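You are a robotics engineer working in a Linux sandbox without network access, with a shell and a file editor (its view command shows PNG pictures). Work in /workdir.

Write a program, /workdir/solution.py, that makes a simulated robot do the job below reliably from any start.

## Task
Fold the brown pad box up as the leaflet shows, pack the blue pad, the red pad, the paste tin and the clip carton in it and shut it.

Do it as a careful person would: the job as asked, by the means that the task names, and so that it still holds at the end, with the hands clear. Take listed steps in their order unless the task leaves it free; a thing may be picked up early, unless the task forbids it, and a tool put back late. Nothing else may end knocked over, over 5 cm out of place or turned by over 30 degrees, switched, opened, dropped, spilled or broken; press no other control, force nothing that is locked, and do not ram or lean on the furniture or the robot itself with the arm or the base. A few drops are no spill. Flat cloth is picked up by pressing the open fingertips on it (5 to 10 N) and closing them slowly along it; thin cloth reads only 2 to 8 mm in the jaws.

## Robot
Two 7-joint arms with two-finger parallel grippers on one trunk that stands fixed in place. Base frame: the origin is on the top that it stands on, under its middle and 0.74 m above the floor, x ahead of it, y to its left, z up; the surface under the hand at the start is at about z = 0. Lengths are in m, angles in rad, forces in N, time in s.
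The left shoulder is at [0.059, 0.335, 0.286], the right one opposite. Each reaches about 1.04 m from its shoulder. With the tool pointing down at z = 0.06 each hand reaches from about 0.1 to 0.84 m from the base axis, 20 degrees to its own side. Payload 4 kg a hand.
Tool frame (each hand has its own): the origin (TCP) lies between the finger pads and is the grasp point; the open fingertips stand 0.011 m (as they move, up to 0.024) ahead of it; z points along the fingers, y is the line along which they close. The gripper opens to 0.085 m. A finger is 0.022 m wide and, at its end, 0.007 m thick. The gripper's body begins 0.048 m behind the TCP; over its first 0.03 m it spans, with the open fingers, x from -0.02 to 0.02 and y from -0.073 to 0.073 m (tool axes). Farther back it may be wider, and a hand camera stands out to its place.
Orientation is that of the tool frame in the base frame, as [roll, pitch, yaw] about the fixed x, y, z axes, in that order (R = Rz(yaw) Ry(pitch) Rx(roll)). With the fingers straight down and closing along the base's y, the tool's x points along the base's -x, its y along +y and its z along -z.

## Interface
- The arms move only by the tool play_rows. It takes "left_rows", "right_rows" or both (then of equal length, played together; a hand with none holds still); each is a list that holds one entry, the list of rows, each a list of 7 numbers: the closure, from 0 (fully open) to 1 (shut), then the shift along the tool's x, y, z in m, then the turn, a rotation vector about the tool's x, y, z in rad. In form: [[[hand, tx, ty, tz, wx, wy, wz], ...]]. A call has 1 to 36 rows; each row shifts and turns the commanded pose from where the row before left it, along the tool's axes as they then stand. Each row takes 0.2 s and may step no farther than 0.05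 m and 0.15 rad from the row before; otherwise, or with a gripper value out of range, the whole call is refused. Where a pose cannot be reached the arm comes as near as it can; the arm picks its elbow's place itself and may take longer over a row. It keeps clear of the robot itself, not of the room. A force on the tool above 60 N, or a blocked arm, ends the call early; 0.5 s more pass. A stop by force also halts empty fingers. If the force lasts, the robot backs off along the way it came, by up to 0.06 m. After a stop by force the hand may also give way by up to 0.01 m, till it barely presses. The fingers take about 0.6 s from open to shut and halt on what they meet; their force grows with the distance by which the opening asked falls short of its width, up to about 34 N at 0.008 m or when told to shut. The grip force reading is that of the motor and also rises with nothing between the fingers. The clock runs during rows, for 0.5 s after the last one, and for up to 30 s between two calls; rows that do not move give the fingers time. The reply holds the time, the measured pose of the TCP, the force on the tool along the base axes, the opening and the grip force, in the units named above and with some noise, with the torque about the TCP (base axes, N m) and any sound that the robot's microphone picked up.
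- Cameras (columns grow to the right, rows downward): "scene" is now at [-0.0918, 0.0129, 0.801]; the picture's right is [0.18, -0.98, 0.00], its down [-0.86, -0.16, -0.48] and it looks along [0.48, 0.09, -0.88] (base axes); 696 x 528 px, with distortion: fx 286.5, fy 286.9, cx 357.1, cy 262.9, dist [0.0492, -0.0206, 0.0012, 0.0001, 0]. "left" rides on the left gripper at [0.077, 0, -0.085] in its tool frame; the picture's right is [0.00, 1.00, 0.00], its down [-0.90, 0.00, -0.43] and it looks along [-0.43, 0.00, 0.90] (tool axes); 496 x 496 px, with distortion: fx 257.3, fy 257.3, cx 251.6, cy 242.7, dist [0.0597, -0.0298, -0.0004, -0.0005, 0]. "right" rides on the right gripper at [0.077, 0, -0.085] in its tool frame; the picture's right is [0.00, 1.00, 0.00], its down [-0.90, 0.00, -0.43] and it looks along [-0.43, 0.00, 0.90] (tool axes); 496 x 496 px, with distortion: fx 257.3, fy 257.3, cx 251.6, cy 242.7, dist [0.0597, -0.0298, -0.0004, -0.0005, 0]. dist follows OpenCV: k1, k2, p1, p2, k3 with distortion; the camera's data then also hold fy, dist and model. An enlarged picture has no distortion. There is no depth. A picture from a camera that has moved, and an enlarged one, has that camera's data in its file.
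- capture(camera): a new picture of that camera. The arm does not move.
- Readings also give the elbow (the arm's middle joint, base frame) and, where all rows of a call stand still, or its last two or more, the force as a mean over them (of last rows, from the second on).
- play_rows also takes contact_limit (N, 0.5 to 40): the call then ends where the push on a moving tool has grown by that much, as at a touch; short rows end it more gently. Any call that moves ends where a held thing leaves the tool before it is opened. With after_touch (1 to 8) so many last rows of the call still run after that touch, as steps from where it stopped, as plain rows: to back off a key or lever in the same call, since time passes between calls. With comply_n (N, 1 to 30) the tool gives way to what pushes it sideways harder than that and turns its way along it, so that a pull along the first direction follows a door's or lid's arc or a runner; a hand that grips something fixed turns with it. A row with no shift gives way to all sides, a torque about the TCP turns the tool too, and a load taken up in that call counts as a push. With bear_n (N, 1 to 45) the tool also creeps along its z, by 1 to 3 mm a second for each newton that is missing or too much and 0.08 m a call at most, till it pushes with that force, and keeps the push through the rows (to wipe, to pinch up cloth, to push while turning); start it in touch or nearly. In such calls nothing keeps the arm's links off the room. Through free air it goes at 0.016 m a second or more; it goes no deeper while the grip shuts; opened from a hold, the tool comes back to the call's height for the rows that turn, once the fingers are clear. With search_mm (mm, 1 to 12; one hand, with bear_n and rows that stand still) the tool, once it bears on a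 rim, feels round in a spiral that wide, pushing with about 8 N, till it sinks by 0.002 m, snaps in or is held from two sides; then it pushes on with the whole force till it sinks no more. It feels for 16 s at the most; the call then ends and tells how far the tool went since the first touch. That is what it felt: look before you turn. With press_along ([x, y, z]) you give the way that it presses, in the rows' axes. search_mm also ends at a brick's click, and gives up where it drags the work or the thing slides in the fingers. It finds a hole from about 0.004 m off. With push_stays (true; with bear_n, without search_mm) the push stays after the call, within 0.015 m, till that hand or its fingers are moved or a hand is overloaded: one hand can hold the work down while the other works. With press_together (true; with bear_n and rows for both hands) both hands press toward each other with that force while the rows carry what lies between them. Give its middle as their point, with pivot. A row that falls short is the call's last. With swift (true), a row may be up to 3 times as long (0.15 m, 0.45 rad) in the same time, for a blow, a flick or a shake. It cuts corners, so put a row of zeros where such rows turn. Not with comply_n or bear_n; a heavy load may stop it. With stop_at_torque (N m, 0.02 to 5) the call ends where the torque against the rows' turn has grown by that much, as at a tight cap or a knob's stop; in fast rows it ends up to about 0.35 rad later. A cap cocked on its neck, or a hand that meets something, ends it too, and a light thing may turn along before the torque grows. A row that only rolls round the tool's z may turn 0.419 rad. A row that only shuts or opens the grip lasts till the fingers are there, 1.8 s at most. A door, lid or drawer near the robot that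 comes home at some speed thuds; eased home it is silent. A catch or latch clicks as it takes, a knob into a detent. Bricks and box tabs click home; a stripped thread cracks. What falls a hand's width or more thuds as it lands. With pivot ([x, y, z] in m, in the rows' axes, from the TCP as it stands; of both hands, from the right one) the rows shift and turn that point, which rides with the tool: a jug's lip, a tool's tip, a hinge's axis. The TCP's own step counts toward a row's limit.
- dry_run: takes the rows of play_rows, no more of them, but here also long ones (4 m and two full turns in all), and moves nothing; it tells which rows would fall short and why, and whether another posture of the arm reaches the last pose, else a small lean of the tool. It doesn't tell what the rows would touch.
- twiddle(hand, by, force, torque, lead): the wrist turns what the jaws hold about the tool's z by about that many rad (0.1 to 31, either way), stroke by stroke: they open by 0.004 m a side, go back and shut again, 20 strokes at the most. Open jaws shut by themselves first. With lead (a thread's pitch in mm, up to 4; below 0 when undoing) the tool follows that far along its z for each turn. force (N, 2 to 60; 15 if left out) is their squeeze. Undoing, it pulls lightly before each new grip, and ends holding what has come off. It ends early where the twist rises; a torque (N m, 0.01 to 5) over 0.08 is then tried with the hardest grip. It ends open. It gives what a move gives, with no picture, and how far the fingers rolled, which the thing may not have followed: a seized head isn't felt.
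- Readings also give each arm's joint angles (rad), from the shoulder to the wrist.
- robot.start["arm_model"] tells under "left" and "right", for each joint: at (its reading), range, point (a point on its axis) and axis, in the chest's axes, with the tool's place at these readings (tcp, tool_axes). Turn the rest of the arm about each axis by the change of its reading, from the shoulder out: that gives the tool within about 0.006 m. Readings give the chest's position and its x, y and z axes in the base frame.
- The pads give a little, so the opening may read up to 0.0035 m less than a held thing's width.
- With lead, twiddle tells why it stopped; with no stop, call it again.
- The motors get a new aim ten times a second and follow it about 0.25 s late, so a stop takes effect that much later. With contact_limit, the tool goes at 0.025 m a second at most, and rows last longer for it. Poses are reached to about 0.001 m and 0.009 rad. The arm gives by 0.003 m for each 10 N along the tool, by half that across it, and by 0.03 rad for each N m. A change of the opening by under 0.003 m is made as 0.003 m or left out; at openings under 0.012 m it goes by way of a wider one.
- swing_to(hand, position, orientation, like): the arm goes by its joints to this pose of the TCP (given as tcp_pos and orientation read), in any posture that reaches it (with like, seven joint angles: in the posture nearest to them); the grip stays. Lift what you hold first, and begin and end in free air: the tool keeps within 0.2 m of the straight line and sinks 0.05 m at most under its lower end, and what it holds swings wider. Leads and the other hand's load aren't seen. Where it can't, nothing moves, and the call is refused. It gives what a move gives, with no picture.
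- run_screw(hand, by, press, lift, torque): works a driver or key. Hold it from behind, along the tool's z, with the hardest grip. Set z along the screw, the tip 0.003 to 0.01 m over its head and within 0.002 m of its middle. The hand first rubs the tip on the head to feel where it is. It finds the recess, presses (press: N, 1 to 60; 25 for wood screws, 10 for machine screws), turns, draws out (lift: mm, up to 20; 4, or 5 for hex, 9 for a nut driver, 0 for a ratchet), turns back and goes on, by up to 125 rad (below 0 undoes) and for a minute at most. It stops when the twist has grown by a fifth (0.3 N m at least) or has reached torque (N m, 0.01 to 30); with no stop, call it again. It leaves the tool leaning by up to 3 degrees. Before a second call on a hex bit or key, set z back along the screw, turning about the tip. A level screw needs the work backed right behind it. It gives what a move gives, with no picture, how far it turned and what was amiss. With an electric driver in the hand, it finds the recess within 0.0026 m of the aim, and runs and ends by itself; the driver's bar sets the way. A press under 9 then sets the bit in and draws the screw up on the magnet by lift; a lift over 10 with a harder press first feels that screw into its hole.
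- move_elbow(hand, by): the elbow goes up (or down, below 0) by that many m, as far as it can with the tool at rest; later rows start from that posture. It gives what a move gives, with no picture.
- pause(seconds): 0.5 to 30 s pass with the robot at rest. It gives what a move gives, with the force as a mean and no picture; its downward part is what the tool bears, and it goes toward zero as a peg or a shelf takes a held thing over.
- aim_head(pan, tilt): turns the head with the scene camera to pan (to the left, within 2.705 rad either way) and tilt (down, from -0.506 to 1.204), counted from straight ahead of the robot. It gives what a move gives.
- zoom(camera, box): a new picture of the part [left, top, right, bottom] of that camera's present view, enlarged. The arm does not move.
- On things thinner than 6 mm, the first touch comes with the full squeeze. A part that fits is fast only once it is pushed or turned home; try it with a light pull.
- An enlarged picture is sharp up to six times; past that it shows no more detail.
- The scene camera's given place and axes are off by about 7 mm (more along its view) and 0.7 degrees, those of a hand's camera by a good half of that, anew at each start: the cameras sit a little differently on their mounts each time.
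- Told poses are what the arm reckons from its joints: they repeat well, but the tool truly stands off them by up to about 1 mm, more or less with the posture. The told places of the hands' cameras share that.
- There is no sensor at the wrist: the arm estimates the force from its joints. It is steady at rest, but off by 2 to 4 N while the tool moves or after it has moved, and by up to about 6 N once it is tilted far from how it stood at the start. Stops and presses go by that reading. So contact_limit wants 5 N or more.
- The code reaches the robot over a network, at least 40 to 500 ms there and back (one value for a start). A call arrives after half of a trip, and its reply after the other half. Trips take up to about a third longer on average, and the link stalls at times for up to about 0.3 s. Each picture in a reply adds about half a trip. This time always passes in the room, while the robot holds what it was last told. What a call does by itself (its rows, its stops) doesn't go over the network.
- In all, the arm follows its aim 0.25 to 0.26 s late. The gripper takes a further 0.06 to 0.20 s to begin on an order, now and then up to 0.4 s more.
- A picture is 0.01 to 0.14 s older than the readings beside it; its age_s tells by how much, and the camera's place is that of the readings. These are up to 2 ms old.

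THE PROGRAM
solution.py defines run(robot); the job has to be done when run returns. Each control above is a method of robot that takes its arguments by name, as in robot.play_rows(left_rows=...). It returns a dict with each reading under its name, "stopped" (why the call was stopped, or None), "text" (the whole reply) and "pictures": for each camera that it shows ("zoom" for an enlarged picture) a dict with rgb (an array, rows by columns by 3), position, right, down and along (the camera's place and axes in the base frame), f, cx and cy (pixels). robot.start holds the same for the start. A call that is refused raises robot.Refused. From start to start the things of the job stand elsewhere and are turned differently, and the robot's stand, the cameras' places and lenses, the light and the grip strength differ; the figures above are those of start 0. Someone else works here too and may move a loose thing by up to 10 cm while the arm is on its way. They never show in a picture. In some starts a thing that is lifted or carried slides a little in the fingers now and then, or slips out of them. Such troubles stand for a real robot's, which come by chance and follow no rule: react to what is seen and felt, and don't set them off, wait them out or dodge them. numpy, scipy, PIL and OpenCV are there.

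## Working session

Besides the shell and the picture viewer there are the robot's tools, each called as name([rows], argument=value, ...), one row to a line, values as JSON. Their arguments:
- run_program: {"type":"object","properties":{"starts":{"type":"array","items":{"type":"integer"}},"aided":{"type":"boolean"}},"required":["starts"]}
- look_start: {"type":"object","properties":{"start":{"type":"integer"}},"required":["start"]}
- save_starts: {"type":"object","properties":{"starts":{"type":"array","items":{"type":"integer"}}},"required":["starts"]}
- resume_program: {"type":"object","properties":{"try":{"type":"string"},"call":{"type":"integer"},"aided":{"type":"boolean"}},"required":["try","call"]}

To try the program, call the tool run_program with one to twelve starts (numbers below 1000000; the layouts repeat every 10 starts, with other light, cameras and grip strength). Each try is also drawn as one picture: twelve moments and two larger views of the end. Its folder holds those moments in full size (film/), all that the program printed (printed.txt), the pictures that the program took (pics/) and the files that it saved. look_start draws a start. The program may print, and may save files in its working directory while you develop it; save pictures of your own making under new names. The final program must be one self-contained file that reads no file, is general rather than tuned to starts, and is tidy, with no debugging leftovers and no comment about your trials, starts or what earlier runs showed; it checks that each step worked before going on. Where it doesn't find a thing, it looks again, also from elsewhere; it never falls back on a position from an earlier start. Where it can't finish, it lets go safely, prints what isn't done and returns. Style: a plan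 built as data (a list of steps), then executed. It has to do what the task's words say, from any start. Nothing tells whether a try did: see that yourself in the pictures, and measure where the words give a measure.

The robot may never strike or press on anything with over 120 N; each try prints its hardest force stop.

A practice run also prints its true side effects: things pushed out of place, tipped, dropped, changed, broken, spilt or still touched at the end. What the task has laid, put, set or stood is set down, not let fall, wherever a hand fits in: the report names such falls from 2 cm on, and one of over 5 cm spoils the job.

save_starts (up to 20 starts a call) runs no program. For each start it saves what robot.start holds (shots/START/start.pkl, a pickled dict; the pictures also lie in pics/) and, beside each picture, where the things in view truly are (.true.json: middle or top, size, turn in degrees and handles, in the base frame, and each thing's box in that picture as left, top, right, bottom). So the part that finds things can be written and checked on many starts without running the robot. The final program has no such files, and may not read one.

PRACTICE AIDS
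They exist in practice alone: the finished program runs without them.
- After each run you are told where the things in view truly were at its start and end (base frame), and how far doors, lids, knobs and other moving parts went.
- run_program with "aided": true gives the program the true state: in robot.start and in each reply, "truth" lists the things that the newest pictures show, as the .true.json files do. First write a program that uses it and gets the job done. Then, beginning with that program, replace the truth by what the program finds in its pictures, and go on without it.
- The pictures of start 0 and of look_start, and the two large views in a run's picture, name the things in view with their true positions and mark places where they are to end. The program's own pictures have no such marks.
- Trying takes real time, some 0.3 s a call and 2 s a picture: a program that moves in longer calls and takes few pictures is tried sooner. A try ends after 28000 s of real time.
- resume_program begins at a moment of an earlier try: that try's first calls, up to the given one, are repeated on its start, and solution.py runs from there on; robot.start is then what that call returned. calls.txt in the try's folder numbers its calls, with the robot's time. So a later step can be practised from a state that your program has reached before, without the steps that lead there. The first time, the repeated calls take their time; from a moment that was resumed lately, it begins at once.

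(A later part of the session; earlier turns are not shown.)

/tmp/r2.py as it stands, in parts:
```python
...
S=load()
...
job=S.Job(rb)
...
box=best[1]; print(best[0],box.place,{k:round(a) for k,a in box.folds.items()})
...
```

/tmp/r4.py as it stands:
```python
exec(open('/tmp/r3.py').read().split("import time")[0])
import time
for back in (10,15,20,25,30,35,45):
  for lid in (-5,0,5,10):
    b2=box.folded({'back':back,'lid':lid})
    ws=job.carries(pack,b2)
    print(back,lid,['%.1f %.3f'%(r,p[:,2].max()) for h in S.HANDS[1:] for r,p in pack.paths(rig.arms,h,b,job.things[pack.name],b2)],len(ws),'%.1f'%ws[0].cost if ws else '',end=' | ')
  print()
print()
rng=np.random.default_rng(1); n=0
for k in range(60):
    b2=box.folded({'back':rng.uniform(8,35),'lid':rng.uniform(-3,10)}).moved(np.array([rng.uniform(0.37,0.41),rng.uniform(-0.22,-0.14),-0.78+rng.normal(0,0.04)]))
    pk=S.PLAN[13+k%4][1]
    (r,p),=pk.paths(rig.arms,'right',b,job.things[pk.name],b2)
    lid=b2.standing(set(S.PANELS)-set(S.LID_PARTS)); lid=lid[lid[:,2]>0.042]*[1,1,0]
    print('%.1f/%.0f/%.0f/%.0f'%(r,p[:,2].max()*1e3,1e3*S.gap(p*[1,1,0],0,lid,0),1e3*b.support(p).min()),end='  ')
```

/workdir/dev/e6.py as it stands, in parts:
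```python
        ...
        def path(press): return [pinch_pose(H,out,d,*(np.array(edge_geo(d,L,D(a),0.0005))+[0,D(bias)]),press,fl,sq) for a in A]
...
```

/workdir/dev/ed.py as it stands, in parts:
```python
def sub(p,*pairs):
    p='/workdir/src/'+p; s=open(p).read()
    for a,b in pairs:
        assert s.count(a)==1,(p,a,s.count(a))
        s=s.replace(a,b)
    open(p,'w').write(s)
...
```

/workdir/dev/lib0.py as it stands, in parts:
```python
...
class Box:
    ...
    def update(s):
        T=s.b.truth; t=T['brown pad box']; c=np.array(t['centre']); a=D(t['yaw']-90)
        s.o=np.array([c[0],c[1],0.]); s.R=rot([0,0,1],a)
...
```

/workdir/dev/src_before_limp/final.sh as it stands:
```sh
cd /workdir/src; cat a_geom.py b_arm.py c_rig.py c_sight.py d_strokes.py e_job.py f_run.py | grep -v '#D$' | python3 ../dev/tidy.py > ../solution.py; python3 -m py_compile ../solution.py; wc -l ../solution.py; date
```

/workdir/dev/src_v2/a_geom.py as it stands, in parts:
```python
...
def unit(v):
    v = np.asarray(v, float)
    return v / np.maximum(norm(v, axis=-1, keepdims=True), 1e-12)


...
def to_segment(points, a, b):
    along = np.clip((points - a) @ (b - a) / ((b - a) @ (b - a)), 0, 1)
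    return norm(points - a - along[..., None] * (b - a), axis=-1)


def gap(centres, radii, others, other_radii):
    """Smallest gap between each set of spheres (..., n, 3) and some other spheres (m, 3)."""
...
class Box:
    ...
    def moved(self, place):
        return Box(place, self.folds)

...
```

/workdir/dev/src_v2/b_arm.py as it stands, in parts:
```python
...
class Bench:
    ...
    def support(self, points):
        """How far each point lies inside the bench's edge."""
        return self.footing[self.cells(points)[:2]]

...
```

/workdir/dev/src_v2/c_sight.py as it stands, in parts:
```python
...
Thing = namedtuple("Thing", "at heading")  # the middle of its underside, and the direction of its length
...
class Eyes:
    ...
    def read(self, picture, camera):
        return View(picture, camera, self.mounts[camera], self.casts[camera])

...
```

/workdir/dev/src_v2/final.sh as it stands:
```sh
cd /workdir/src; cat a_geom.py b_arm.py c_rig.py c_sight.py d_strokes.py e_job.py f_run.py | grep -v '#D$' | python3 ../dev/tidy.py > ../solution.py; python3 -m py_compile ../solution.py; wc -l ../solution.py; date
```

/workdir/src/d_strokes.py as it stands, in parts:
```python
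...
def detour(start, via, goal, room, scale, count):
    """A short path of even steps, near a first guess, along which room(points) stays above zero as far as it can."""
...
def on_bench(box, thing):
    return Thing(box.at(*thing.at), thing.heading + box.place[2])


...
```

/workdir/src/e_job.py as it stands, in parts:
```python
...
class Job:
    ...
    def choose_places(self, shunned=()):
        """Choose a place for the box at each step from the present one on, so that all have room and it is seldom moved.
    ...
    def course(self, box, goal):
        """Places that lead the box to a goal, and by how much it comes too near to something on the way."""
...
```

```bash
cd /workdir; sed -n '680,958p' src/d_strokes.py; cat /tmp/r3.py; cat dev/replay.py | head -80
```

```text
# ---------------------------------------------------------------- sliding the box and carrying things

def detour(start, via, goal, room, scale, count):
    """A short path of even steps, near a first guess, along which room(points) stays above zero as far as it can."""
    random = np.random.default_rng(0)
    blend = np.maximum(1 - np.abs(np.linspace(0, 4, 25)[:, None] - np.arange(5)), 0)
    corners = np.array([start, (start + via) / 2, via, (via + goal) / 2, goal])
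    for scatter in np.geomspace(0.07, 0.004, 40):
        trials = corners + blend[::6, 1:4] @ random.normal(0, scatter, (50, 3, len(start))) / scale
        trials[0] = corners
        paths = blend @ trials
        steps = norm(np.diff(paths, axis=1) * scale, axis=-1)
        costs = np.sqrt(24 * (steps ** 2).sum(1)) + 20 * (np.maximum(-room(paths)[:, 1:], 0) * (0.02 + steps) * 12).sum(1)
        corners = trials[costs.argmin()]
    along = np.append(0, np.cumsum(steps[costs.argmin()]))
    even = np.linspace(0, along[-1], count + 1)
    return np.column_stack([np.interp(even, along, column) for column in paths[costs.argmin()].T]), costs.min()


class Slide(Stroke):
    """Both hands press on the flat blank and take it through some places."""

    hold, tolerance = 10, 0.025
    spots = (grid((0.135, 0.085, 0.0, -0.085, -0.14, -0.2), (-0.09, 0, 0.09))
             + grid((0.085, 0, -0.085), (-0.138, 0.138)) + grid((-0.24,), (-0.07, 0, 0.07)))

    def __init__(self, box, places):
        self.steps = [Box([*box.local(Box(place).at(0, 0))[:2], place[2] - box.place[2]]) for place in places]
        self.meetings = [(k, k) for k in range(len(places) + 1)]

    def choices(self):
        return [(penalty, axes, spot) for penalty, axes in free_leans((0, 25), 6) for spot in self.spots]

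    def keys(self, axes, place):
        return [stylus(step.at(*place, CARD), axes, UP) for step in self.steps]

    def twist(self, place, spots):
        return (0.22 / np.maximum(norm(spots - place, axis=1), 0.01)) ** 3

    def helper(self, box):
        return self

    def perform(self, hand, helper):
        rig, paths = hand.rig, {}
        for one in (hand, helper):
            self.settle(one)
            depth = rig.aim[one.name].at[2] - one.keys[1].at[2]
            paths[one.name] = [pose._replace(at=pose.at + UP * depth) for pose in one.world(one.keys[1:])]
        count = int(max(norm(b.at - a.at) for path in paths.values() for a, b in zip(path, path[1:])) / 0.012) + 1
        ended = rig.play({name: [a._replace(at=at) for a, b in zip(path, path[1:])
                                 for at in np.linspace(a.at, b.at, count + 1)[1:]]
                          for name, path in paths.items()}, contact_limit=22)
        for one in (hand, helper): show(rig, one.name, 'drag')  #D
        if not ended:
            raise Stuck("a fingertip caught on the bench")


class Tow(Slide):
    """One hand pinches a side that stands, and takes the box through some places."""

    tolerance = 0.008

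    def __init__(self, box, places):
        super().__init__(box, places)
        self.sides = [side for side, name in ((1, "left side"), (-1, "right side")) if box.folds[name] > 60]

    def choices(self):
        return [(penalty, axes, (v, side * 0.119, 0.03)) for side in self.sides for v in (0, 0.03, -0.03)
                for penalty, axes in square_leans(LEFT, SIDEWAYS, (0,), (1, 3))]

    def keys(self, axes, place):
        turned = [step.frame()[0] @ axes for step in self.steps]
        return [Pose(step.at(*place) - axes[:, 2] * SHUT_REACH, axes, 0.03) for step, axes in zip(self.steps, turned)]

    def obstacles(self, box):
        return [(box.standing(), FINGERTIPS)] * 2

    def helper(self, box):
        return None

    def perform(self, hand):
        hand.move(hand.keys[1])
        hand.grip(0)
        hand.move(*[key._replace(opening=0) for key in hand.keys[1:]], step=0.015)
        self.let_go(hand)

    def let_go(self, hand):
        hand.grip(0.03)


TRAY = np.array([[-0.0675, -0.1135], [0.0475, 0.1135]])  # (v, u) of the floor on which the lid's flaps do not come down
OVER_WALL = 0.06


def footprint(name, thing):
    """Points on and in the outline of a thing's underside."""
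    outline = OUTLINES[name]
    flat = fill(outline.points[outline.vertices], 0.006)
    flat = flat[outside_by(outline, flat) < 1e-4]
    return flat @ turn(UP, thing.heading)[:, :2].T + thing.at


def in_box(box, thing):
    return Thing(box.local(thing.at), thing.heading - box.place[2])


def on_bench(box, thing):
    return Thing(box.at(*thing.at), thing.heading + box.place[2])


class Pack:
    """Take a thing from above and set it down in the tray, with its length across the tray."""

    fair, result = 2.0, {}

    def __init__(self, name, width, lengthwise, spot):
        self.name, self.width, self.lengthwise = name, width, lengthwise
        self.usual = self.spot = np.array(spot)
        self.cameras = (np.pi / 2, -np.pi / 2) if lengthwise else (0, np.pi)
        self.round = OUTLINES[name] is DISC

    def swept(self, box):
        return box.standing()

    def menus(self, box):
        return None

    @staticmethod
    def room(points, packed):
        """How far sets of points keep inside the tray's floor and from the things on it, all in the box's own frame."""
        gaps = [(points[..., :2] - TRAY[0]).min(-1), (TRAY[1] - points[..., :2]).min(-1)]
        gaps += [outside_by(OUTLINES[name], (points - thing.at) @ turn(UP, thing.heading)) for name, thing in packed.items()]
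        return np.min(gaps, (0, -1))

    def done(self, thing, packed):
        return self.room(footprint(self.name, thing), packed) > -0.002

    def choose_spot(self, packed):
        """Of the spots with room for the thing and the fingers, take the one nearest to the usual."""
        closing, across = (LEFT, AHEAD) if self.lengthwise else (AHEAD, LEFT)
        fingers = [s * (self.width / 2 + 0.011) * closing + t * FINGER_HALF_WIDTH * across for s, t in grid((1, -1), (-1, 0, 1))]
        shape = np.vstack([footprint(self.name, Thing(np.zeros(3), np.pi / 2)), fingers])
        spots = self.usual + np.array(grid(np.sinh(np.linspace(-2, 2, 61)) * 0.02, np.arange(-48, 49) * 0.003))
        knuckles = np.column_stack([spots[:, 0], np.abs(spots[:, 1])]) + (self.width / 2 + 0.03) * closing[:2]
        spots = spots[(knuckles < TRAY[1]).all(1)]
        room = self.room(spots[:, None] @ np.eye(2, 3) + shape, packed)
        if room.max() < -0.001:
            raise Failed("there is no room for it in the tray")
        self.spot = spots[np.argmin(norm((spots - self.usual) * [1, 5], axis=1) + 40 * np.maximum(0.004 - room, 0))]

    def holding(self, arm, at, camera, opening, most=3):
        """The grip on the thing when its underside is at a point; near the shoulder the wrist has to lean away."""
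        away = (at - arm.shoulder) * [1, 1, 0]
        axes = leaning(unit(away), np.clip((0.27 - norm(away)) * 170, 0, most), level(camera))
        return Pose(at - axes[:, 2] * (reach(self.width) + 0.002), axes, opening)

    def taking(self, arm, thing, camera):
        return self.holding(arm, thing.at, camera, min(self.width + 0.018, FULL_OPENING))

    def paths(self, arms, hand, bench, thing, box):
        """(penalty, way) for the thing's underside, on either side of the mast: low, over the bench and round the lid."""
        lid = box.standing(set(PANELS) - set(LID_PARTS))
        lid = lid[lid[:, 2] > 0.042][::2]
        lid, tops = lid * [1, 1, 0], lid[:, 2]
        keep_off = [(np.array(spot), distance) for spot, distance in (
            ((0.02, 0, 0), 0.135), ((-0.05, 0, 0), 0.135), (arms[hand].column[0], 0.21), (arms[OTHER[hand]].column[0], 0.16))]

        def room(points):
            points = points @ np.eye(2, 3)
            return np.min([norm(points - spot, axis=-1) - distance for spot, distance in keep_off]
                          + [bench.support(points) - 0.05, bench.apart(points) - 0.06,
                             3 * gap(points[..., None, :], 0.0, lid, 0.068)], 0)

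        start, goal = thing.at[:2], box.at(*self.spot)[:2]
        vias = [(start + goal) / 2]
        if to_segment(np.zeros(2), start, goal) < 0.16:
            vias = [side * 0.17 * unit(goal - start)[::-1] * [1, -1] for side in (1, -1)]
        for via in vias:
            points = detour(start, via, goal, room, 1.0, 12)[0] @ np.eye(2, 3)
            outside = (np.abs(box.local(points)[:, :2]) - [0.066, 0.121]).max(1)
            points[:, 2] = np.where(outside < 0.11, OVER_WALL, 0.043)
            distances = norm(points[:, None] * [1, 1, 0] - lid, axis=-1)
            if distances.min(initial=1) < 0.05:
                points[:, 2] = np.maximum(points[:, 2], ((tops + 0.012) * (distances < 0.1)).max(1))
            yield 40 * (points[:, 2].max() - OVER_WALL) + 100 * max(0.02 - bench.support(points).min(), 0), points

    def menu(self, arms, hand, bench, things, box):
        thing = things[self.name]
        neighbours = np.vstack([footprint(name, other) for name, other in things.items() if name != self.name]) * [1, 1, 0]
        picks = np.arange(8) * np.pi / 4 if self.round else np.add(self.cameras, thing.heading)
        arm, options = arms[hand], []
        for risk, points in self.paths(arms, hand, bench, thing, box):
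            along = np.linspace(0, 1, len(points))
            for pick, put, extra, timing in itertools.product(picks, self.cameras, (0, -1, 1), (1, 0.5, 2)):
                spin = wrap(box.place[2] + np.pi / 2 + put - pick) + 2 * np.pi * extra
                if abs(spin) < 4.5:
                    take = self.taking(arm, thing, pick)
                    fingers = hand_spheres(take.opening)[0][:2] @ take.axes.T + take.at
                    crowding = 150 * max(0.014 - gap(fingers * [1, 1, 0], 0, neighbours, 0), 0)
                    carried = [self.holding(arm, point, pick + spin * f ** timing, self.width, 3 + 40 * f * (1 - f))
                               for point, f in zip(points, along)]
                    leave = self.holding(arm, box.at(*self.spot, CARD), pick + spin, self.width)
                    options.append(Option(risk + crowding + 0.15 * abs(spin) + 0.2 * abs(np.log(timing)),
                                          [hovering(take, 0.12), take, *carried, leave], None, pick - thing.heading))
        obstacles = [(box.standing(), FINGERTIPS * (k > 1)) for k in range(len(options[0].keys))]
        return make_menu(options, obstacles)._replace(first=8)

    def camera(self, hand, thing):
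        """The heading of the hand's camera for a grip on the thing, next to the one that it has."""
        now = np.arctan2(*hand.rig.aim[hand.name].axes[1::-1, 0])
        return now if self.round else now + wrap(2 * (thing.heading + self.cameras[0] - now)) / 2

    def take(self, hand, thing):
        """Feel for the surface beside the thing, centre the fingers on it and grip it."""
        rig, name, arm = hand.rig, hand.name, hand.rig.arms[hand.name]
        above = self.taking(arm, at_height(thing, 0.036), self.camera(hand, thing))
        rig.move(name, hovering(above, 0.08), above, step=0.02)
        rig.shift(name, -UP * 0.05, step=0.003, contact_limit=8)
        floor = rig.measured(name).at[2] - reach(above.opening)
        print('   floor %.4f' % floor, end=' '); show(rig, name, 'touch')  #D
        floor = float(np.clip(floor, 0, None))
        if floor > 0.024:
            raise Stuck("the fingers met something on the way down")
        rig.shift(name, UP * 0.004)
        seen = hand.job.confirm(self.name, hand.job.eyes.view(name), at_height(thing, floor))
        if seen is None:
            raise Stuck(f"the {self.name} is not between the fingers")
        rig.move(name, self.taking(arm, seen, self.camera(hand, thing)), step=0.004)
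        hand.grip(0)
        show(rig, name, 'grip')  #D
        if abs(hand.opening() - self.width) > 0.012:
            raise Stuck(f"the fingers did not get hold of the {self.name}")

    def carry(self, hand, *poses, **options):
        """Tells whether the hand went all the way; the thing is looked for under the hand if it has slipped out."""
        rig = hand.rig
        ended = rig.move(hand.name, *[pose._replace(opening=0) for pose in poses], carrying=True, **options)
        hand.job.things[self.name] = self.underside(hand)
        if hand.opening() < self.width - 0.012 or "held thing" in (rig.reading["stopped"] or ""):
            raise Stuck(f"the {self.name} slipped out of the fingers")
        return ended

    def underside(self, hand):
        """Where the thing is if it sits in the middle of the grip."""
        pose = hand.rig.measured(hand.name)
        return Thing(pose.at + pose.axes[:, 2] * (reach(self.width) + 0.002), np.arctan2(*pose.axes[1::-1, 0]) - self.cameras[0])

    def put(self, hand, limit):
        """See how the thing sits in the fingers, and lower it till it rests on its spot."""
        job, leave = hand.job, hand.keys[-1]
        job.glance(cameras=("scene", hand.name))
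        meant = self.underside(hand)
        seen = job.sighting(self.name, job.views[-1:], meant, 0.025, CLOSE_UP) or meant
        camera = np.arctan2(*leave.axes[1::-1, 0])
        camera += wrap(2 * (job.box.place[2] + np.pi / 2 + self.cameras[0] - camera)) / 2
        print('   in hand', (seen.at - meant.at) @ hand.rig.aim[hand.name].axes * 1e3)  #D
        above, below = (self.holding(hand.rig.arms[hand.name], job.box.at(*self.spot, z) + meant.at - seen.at, camera, 0)
                        for z in (OVER_WALL, -0.001))
        self.carry(hand, above, step=0.01)
        self.carry(hand, below, step=0.003, contact_limit=limit)
        show(hand.rig, hand.name, 'down %.4f' % self.underside(hand).at[2])  #D
        if self.underside(hand).at[2] < CARD + 0.013:
            return True
        self.carry(hand, above, step=0.01)
        return False

    def perform(self, hand, thing):
        self.take(hand, thing)
        if not (self.carry(hand, *hand.keys[2:-1], step=0.02) and any(self.put(hand, limit) for limit in (8, 11, 14))):
            raise Stuck(f"the {self.name} met something on its way")
        hand.grip(self.width + 0.008)

    def let_go(self, hand):
        """Set down whatever is still between the fingers."""
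        if hand.rig.aim[hand.name].opening == 0 and hand.opening() > 0.012:
            hand.rig.shift(hand.name, -UP * max(self.underside(hand).at[2], 0.002), step=0.003, contact_limit=8, carrying=True)
            hand.grip(min(hand.opening() + 0.008, FULL_OPENING))
exec(open('/tmp/r2.py').read().split("v=view(618)")[0])
from scipy.optimize import least_squares
pl,fo=pickle.load(open('/tmp/box206.pkl','rb')); box=S.Box(pl).folded(fo); job.box=box
rig=job.rig
def joints(hand,k,seed):
    p=json.load(open(rb.d+'%03d_%s.json'%(k,hand)))
    def res(q):
        t,a,_,_=rig.arms[hand].forward(q)
        return np.concatenate([t+a@[0.077,0,-0.085]-p['position'],0.3*(a[:,1]-p['right']),0.3*(a@[-0.43,0,0.9]-p['along']),0.003*(q-seed)[:6]])
    best=min((least_squares(res,np.array([a,*seed[1:6],r])) for a in (-2,-1,0,1,2) for r in (-2,0,2)),key=lambda r:r.cost)
    return S.wrap(best.x),best.cost
qs={'left':joints('left',620,S.TUCKED+[1.5,0,0,0,0,0,0]),'right':joints('right',621,S.RAISED)}
print(qs)
rig.reading=dict(rig.reading)
for h,(q,_) in qs.items():
    rig.reading[h+'_joint angles']=q; t,a,_,_=rig.arms[h].forward(q); rig.aim[h]=S.Pose(t,a,0.052); print(h,t)
pack=S.PLAN[16][1]
import time
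t=time.time(); ws=job.carries(pack,box); print(time.time()-t,[(w.hand,round(w.cost,1)) for w in ws][:8])
for w in ws[:6]:
    print(rig.clearance('right',w.joints,job.obstacles()), S.gap(*rig.body('left'),w.centres.reshape(-1,3),0.05))
print('left now',rig.clearance('left',rig.joints('left'),job.obstacles()))
for back in (10,15,20,25,30,35):
  for lid in (-5,0,5,10):
    b2=box.folded({'back':back,'lid':lid})
    print(back,lid,[len(list(pack.paths(rig.arms,h,b,job.things[pack.name],b2))) for h in S.HANDS],len(job.carries(pack,b2)),end=' | ')
  print()
"""look_round again from a try's recorded pictures"""
import sys, os, json, pickle, importlib.util, numpy as np
from PIL import Image
def load(f='/workdir/solution.py'):
    spec=importlib.util.spec_from_file_location('sol',f); m=importlib.util.module_from_spec(spec); spec.loader.exec_module(m); return m
class Replay:
    class Refused(Exception): pass
    def __init__(s,run,n):
        s.start=pickle.load(open(f'/workdir/shots/{n}/start.pkl','rb')); s.d=f'/workdir/runs/{run}/pics/'
        s.fs=sorted(f for f in os.listdir(s.d) if f.endswith('.png'))[3:]
    def pic(s):
        f=s.fs.pop(0); p=json.load(open(s.d+f[:-3]+'json')); p['rgb']=np.array(Image.open(s.d+f).convert('RGB'))
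        return {'pictures':{f[4:-4]:p}}
    def capture(s,camera): return s.pic()
    def zoom(s,camera,box): return s.pic()
    def aim_head(s,**k): return {}
```

```bash
cd /workdir/dev; cat > /tmp/e1.py <<'EOF'
from ed import *
sub('d_strokes.py',
("""        vias = [(start + goal) / 2]
        if to_segment(np.zeros(2), start, goal) < 0.16:
            vias = [side * 0.17 * unit(goal - start)[::-1] * [1, -1] for side in (1, -1)]
        for via in vias:
            points = detour(start, via, goal, room, 1.0, 12)[0] @ np.eye(2, 3)
""",
"""        aside = unit(goal - start)[::-1] * [1, -1]
        shifts = (0, 0.2, -0.2) if gap(np.linspace(start, goal, 12) @ np.eye(2, 3), 0.0, lid, 0.068) < 0 else (0,)
        routes = [[(start + goal) / 2 + shift * aside for shift in shifts]]
        if to_segment(np.zeros(2), start, goal) < 0.16:
            routes = [[0.17 * aside], [-0.17 * aside]]
        for vias in routes:
            found = [detour(start, via, goal, room, 1.0, 12) for via in vias]
            points = min(found, key=lambda path: path[1])[0] @ np.eye(2, 3)
"""))
EOF
PYTHONPATH=. python3 /tmp/e1.py; cd ..; sh src/final.sh; python3 dev/lint.py | tail -5; grep -n "^def gap" -A8 src/*.py; time python3 /tmp/r4.py 2>&1 | tail -12
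```

```text
2629 ../solution.py
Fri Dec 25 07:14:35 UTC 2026
undefined top a
undefined top b
undefined top r
undefined top other
attrs never read: set()
src/a_geom.py:72:def gap(centres, radii, others, other_radii):
src/a_geom.py-73-    """Smallest gap between each set of spheres (..., n, 3) and some other spheres (m, 3)."""
src/a_geom.py-74-    if not len(others) or not len(centres):
src/a_geom.py-75-        return np.full(centres.shape[:-2], 1.0)
src/a_geom.py-76-    a, b = centres.reshape(-1, 3).astype(np.float32), others.astype(np.float32)
src/a_geom.py-77-    nearest = []
src/a_geom.py-78-    for part in np.array_split(a, 1 + len(a) * len(b) // 200000):
src/a_geom.py-79-        square = (part * part).sum(1)[:, None] + (b * b).sum(1) - 2 * part @ b.T
src/a_geom.py-80-        nearest.append((np.sqrt(np.maximum(square, 0)) - np.float32(other_radii)).min(1))
        0.77842261,  1.91704041]), np.float64(2.9253400780482314e-06))}
left [-0.01621002  0.1795929   0.26206343]
right [ 0.45502569 -0.18056655  0.12024999]
10 -5 ['0.0 0.060'] 36 0.5 | 10 0 ['0.0 0.060'] 36 0.5 | 10 5 ['0.0 0.060'] 36 0.5 | 10 10 ['0.0 0.060'] 36 0.5 | 
15 -5 ['0.0 0.060'] 36 0.5 | 15 0 ['0.0 0.060'] 36 0.5 | 15 5 ['0.0 0.060'] 36 0.5 | 15 10 ['0.0 0.060'] 36 0.5 | 
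20 -5 ['0.0 0.060'] 36 0.5 | 20 0 ['0.0 0.060'] 36 0.5 | 20 5 ['0.0 0.060'] 36 0.5 | 20 10 ['0.0 0.060'] 36 0.5 | 
25 -5 ['0.0 0.060'] 36 0.5 | 25 0 ['0.0 0.060'] 36 0.5 | 25 5 ['0.0 0.060'] 36 0.5 | 25 10 ['0.0 0.060'] 36 0.5 | 
30 -5 ['0.0 0.060'] 36 0.5 | 30 0 ['0.0 0.060'] 36 0.5 | 30 5 ['0.0 0.060'] 36 0.5 | 30 10 ['0.0 0.060'] 36 0.5 | 
35 -5 ['0.0 0.060'] 36 0.5 | 35 0 ['0.0 0.060'] 36 0.5 | 35 5 ['0.0 0.060'] 36 0.5 | 35 10 ['0.0 0.060'] 36 0.5 | 
45 -5 ['0.0 0.060'] 36 0.5 | 45 0 ['0.0 0.060'] 36 0.5 | 45 5 ['0.0 0.060'] 36 0.5 | 45 10 ['0.0 0.060'] 36 0.5 | 

0.0/60/68/75  0.0/60/68/62  0.0/60/69/50  0.0/60/68/62  0.0/60/64/50  0.0/60/68/62  0.0/60/62/50  0.0/60/60/88  0.0/60/64/62  0.0/60/67/75  0.0/60/67/50  0.0/60/60/38  0.0/60/55/88  0.0/60/69/50  0.0/60/68/50  0.0/60/67/38  0.0/60/68/75  0.0/60/62/62  0.0/60/69/88  0.0/60/59/88  0.0/60/68/62  0.0/60/66/38  0.0/60/61/62  0.0/60/60/75  0.0/60/65/62  0.0/60/57/88  0.0/60/67/50  0.0/60/66/50  0.0/60/69/75  0.0/60/68/50  0.0/60/69/50  0.0/60/68/75  0.0/60/66/38  0.0/60/69/75  0.0/60/68/62  0.0/60/59/62  0.0/60/58/50  0.0/60/60/38  0.0/60/66/50  0.0/60/60/100  0.0/60/68/75  0.0/60/63/50  0.0/60/61/38  0.0/60/67/75  0.0/60/65/50  0.0/60/68/75  0.0/60/68/50  0.0/60/63/38  0.0/60/68/62  0.0/60/68/50  0.0/60/62/62  0.0/60/69/88  0.0/60/62/75  0.0/60/59/62  0.0/60/70/50  0.0/60/67/62  0.0/60/69/50  0.0/60/65/50  0.0/60/70/50  0.0/60/69/88  
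real	0m25.829s
user	0m25.861s
sys	0m0.137s
```

```bash
cd /workdir; cat > /tmp/r5.py <<'EOF'
exec(open('/tmp/r3.py').read().split("import time")[0])
import time
job.step=pack
print(job.things, job.packed)
for n,sp in (('blue pad',(-0.03,-0.054)),('red pad',(-0.03,0.054)),('paste tin',(0.0205,0.055))):
    job.packed[n]=S.Thing(np.array([*sp,0.002]),np.pi/2)
job.things.update({name: S.on_bench(job.box, thing) for name, thing in job.packed.items()})
t=time.time(); job.choose_places([job.box.place]); print(time.time()-t, job.box.place, job.place, [p for p in job.places.values()], job.box.folds)
print(job.course(job.box, job.place)[1], b.support(job.box.moved(job.place).points()).min())
EOF
python3 /tmp/r5.py 2>&1 | tail -8
```

```text
{'left': (array([ 1.67778358, -0.30496419, -0.24134503,  2.24180998, -0.07661711,
        1.19675011, -1.69284009]), np.float64(7.199627464787185e-07)), 'right': (array([ 0.26709269,  0.51000009, -0.12860236,  1.85977786,  0.08843216,
        0.77842261,  1.91704041]), np.float64(2.9253400780482314e-06))}
left [-0.01621002  0.1795929   0.26206343]
right [ 0.45502569 -0.18056655  0.12024999]
{'blue pad': Thing(at=array([0.421 , 0.2256, 0.012 ]), heading=np.float64(1.5668292519943297)), 'red pad': Thing(at=array([0.3477, 0.2325, 0.012 ]), heading=np.float64(1.4277634015954637)), 'paste tin': Thing(at=array([0.2664, 0.2358, 0.012 ]), heading=np.float64(0.252)), 'clip carton': Thing(at=array([0.1945, 0.2415, 0.012 ]), heading=np.float64(1.5852634015954636))} {}
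1.1668355464935303 [ 0.40518092 -0.20438776 -0.77922762] [ 0.35       -0.225      -1.04719755] [array([ 0.35      , -0.225     , -1.04719755]), array([ 0.35      , -0.225     , -1.04719755])] {'base': 0.0, 'front': np.float64(91.01666771066613), 'rim': np.float64(82.52695332555423), 'inner': np.float64(99.89617126652648), 'back': np.float64(17.283726830115054), 'lid': 0, 'tuck': np.float64(45.32395737026316), 'left side': np.float64(89.10802922094327), 'left front ear': np.float64(89.57394715739532), 'left back ear': np.float64(82.95668097003166), 'left wing': np.float64(99.06888321101421), 'right side': np.float64(87.74594585920856), 'right front ear': np.float64(90.99060484668144), 'right back ear': np.float64(83.78665796737933), 'right wing': np.float64(95.75397610312525)}
-0.0575 0.025
```

```bash
cd /workdir; cp solution.py dev/final_v3.py; rm -rf dev/src_v3; cp -r src dev/src_v3; md5sum solution.py; grep -c "#D" solution.py; python3 -c "import ast;ast.parse(open('solution.py').read())"
```

```text
dda52efde8a323d6bad88469bacb128e  solution.py
0
```

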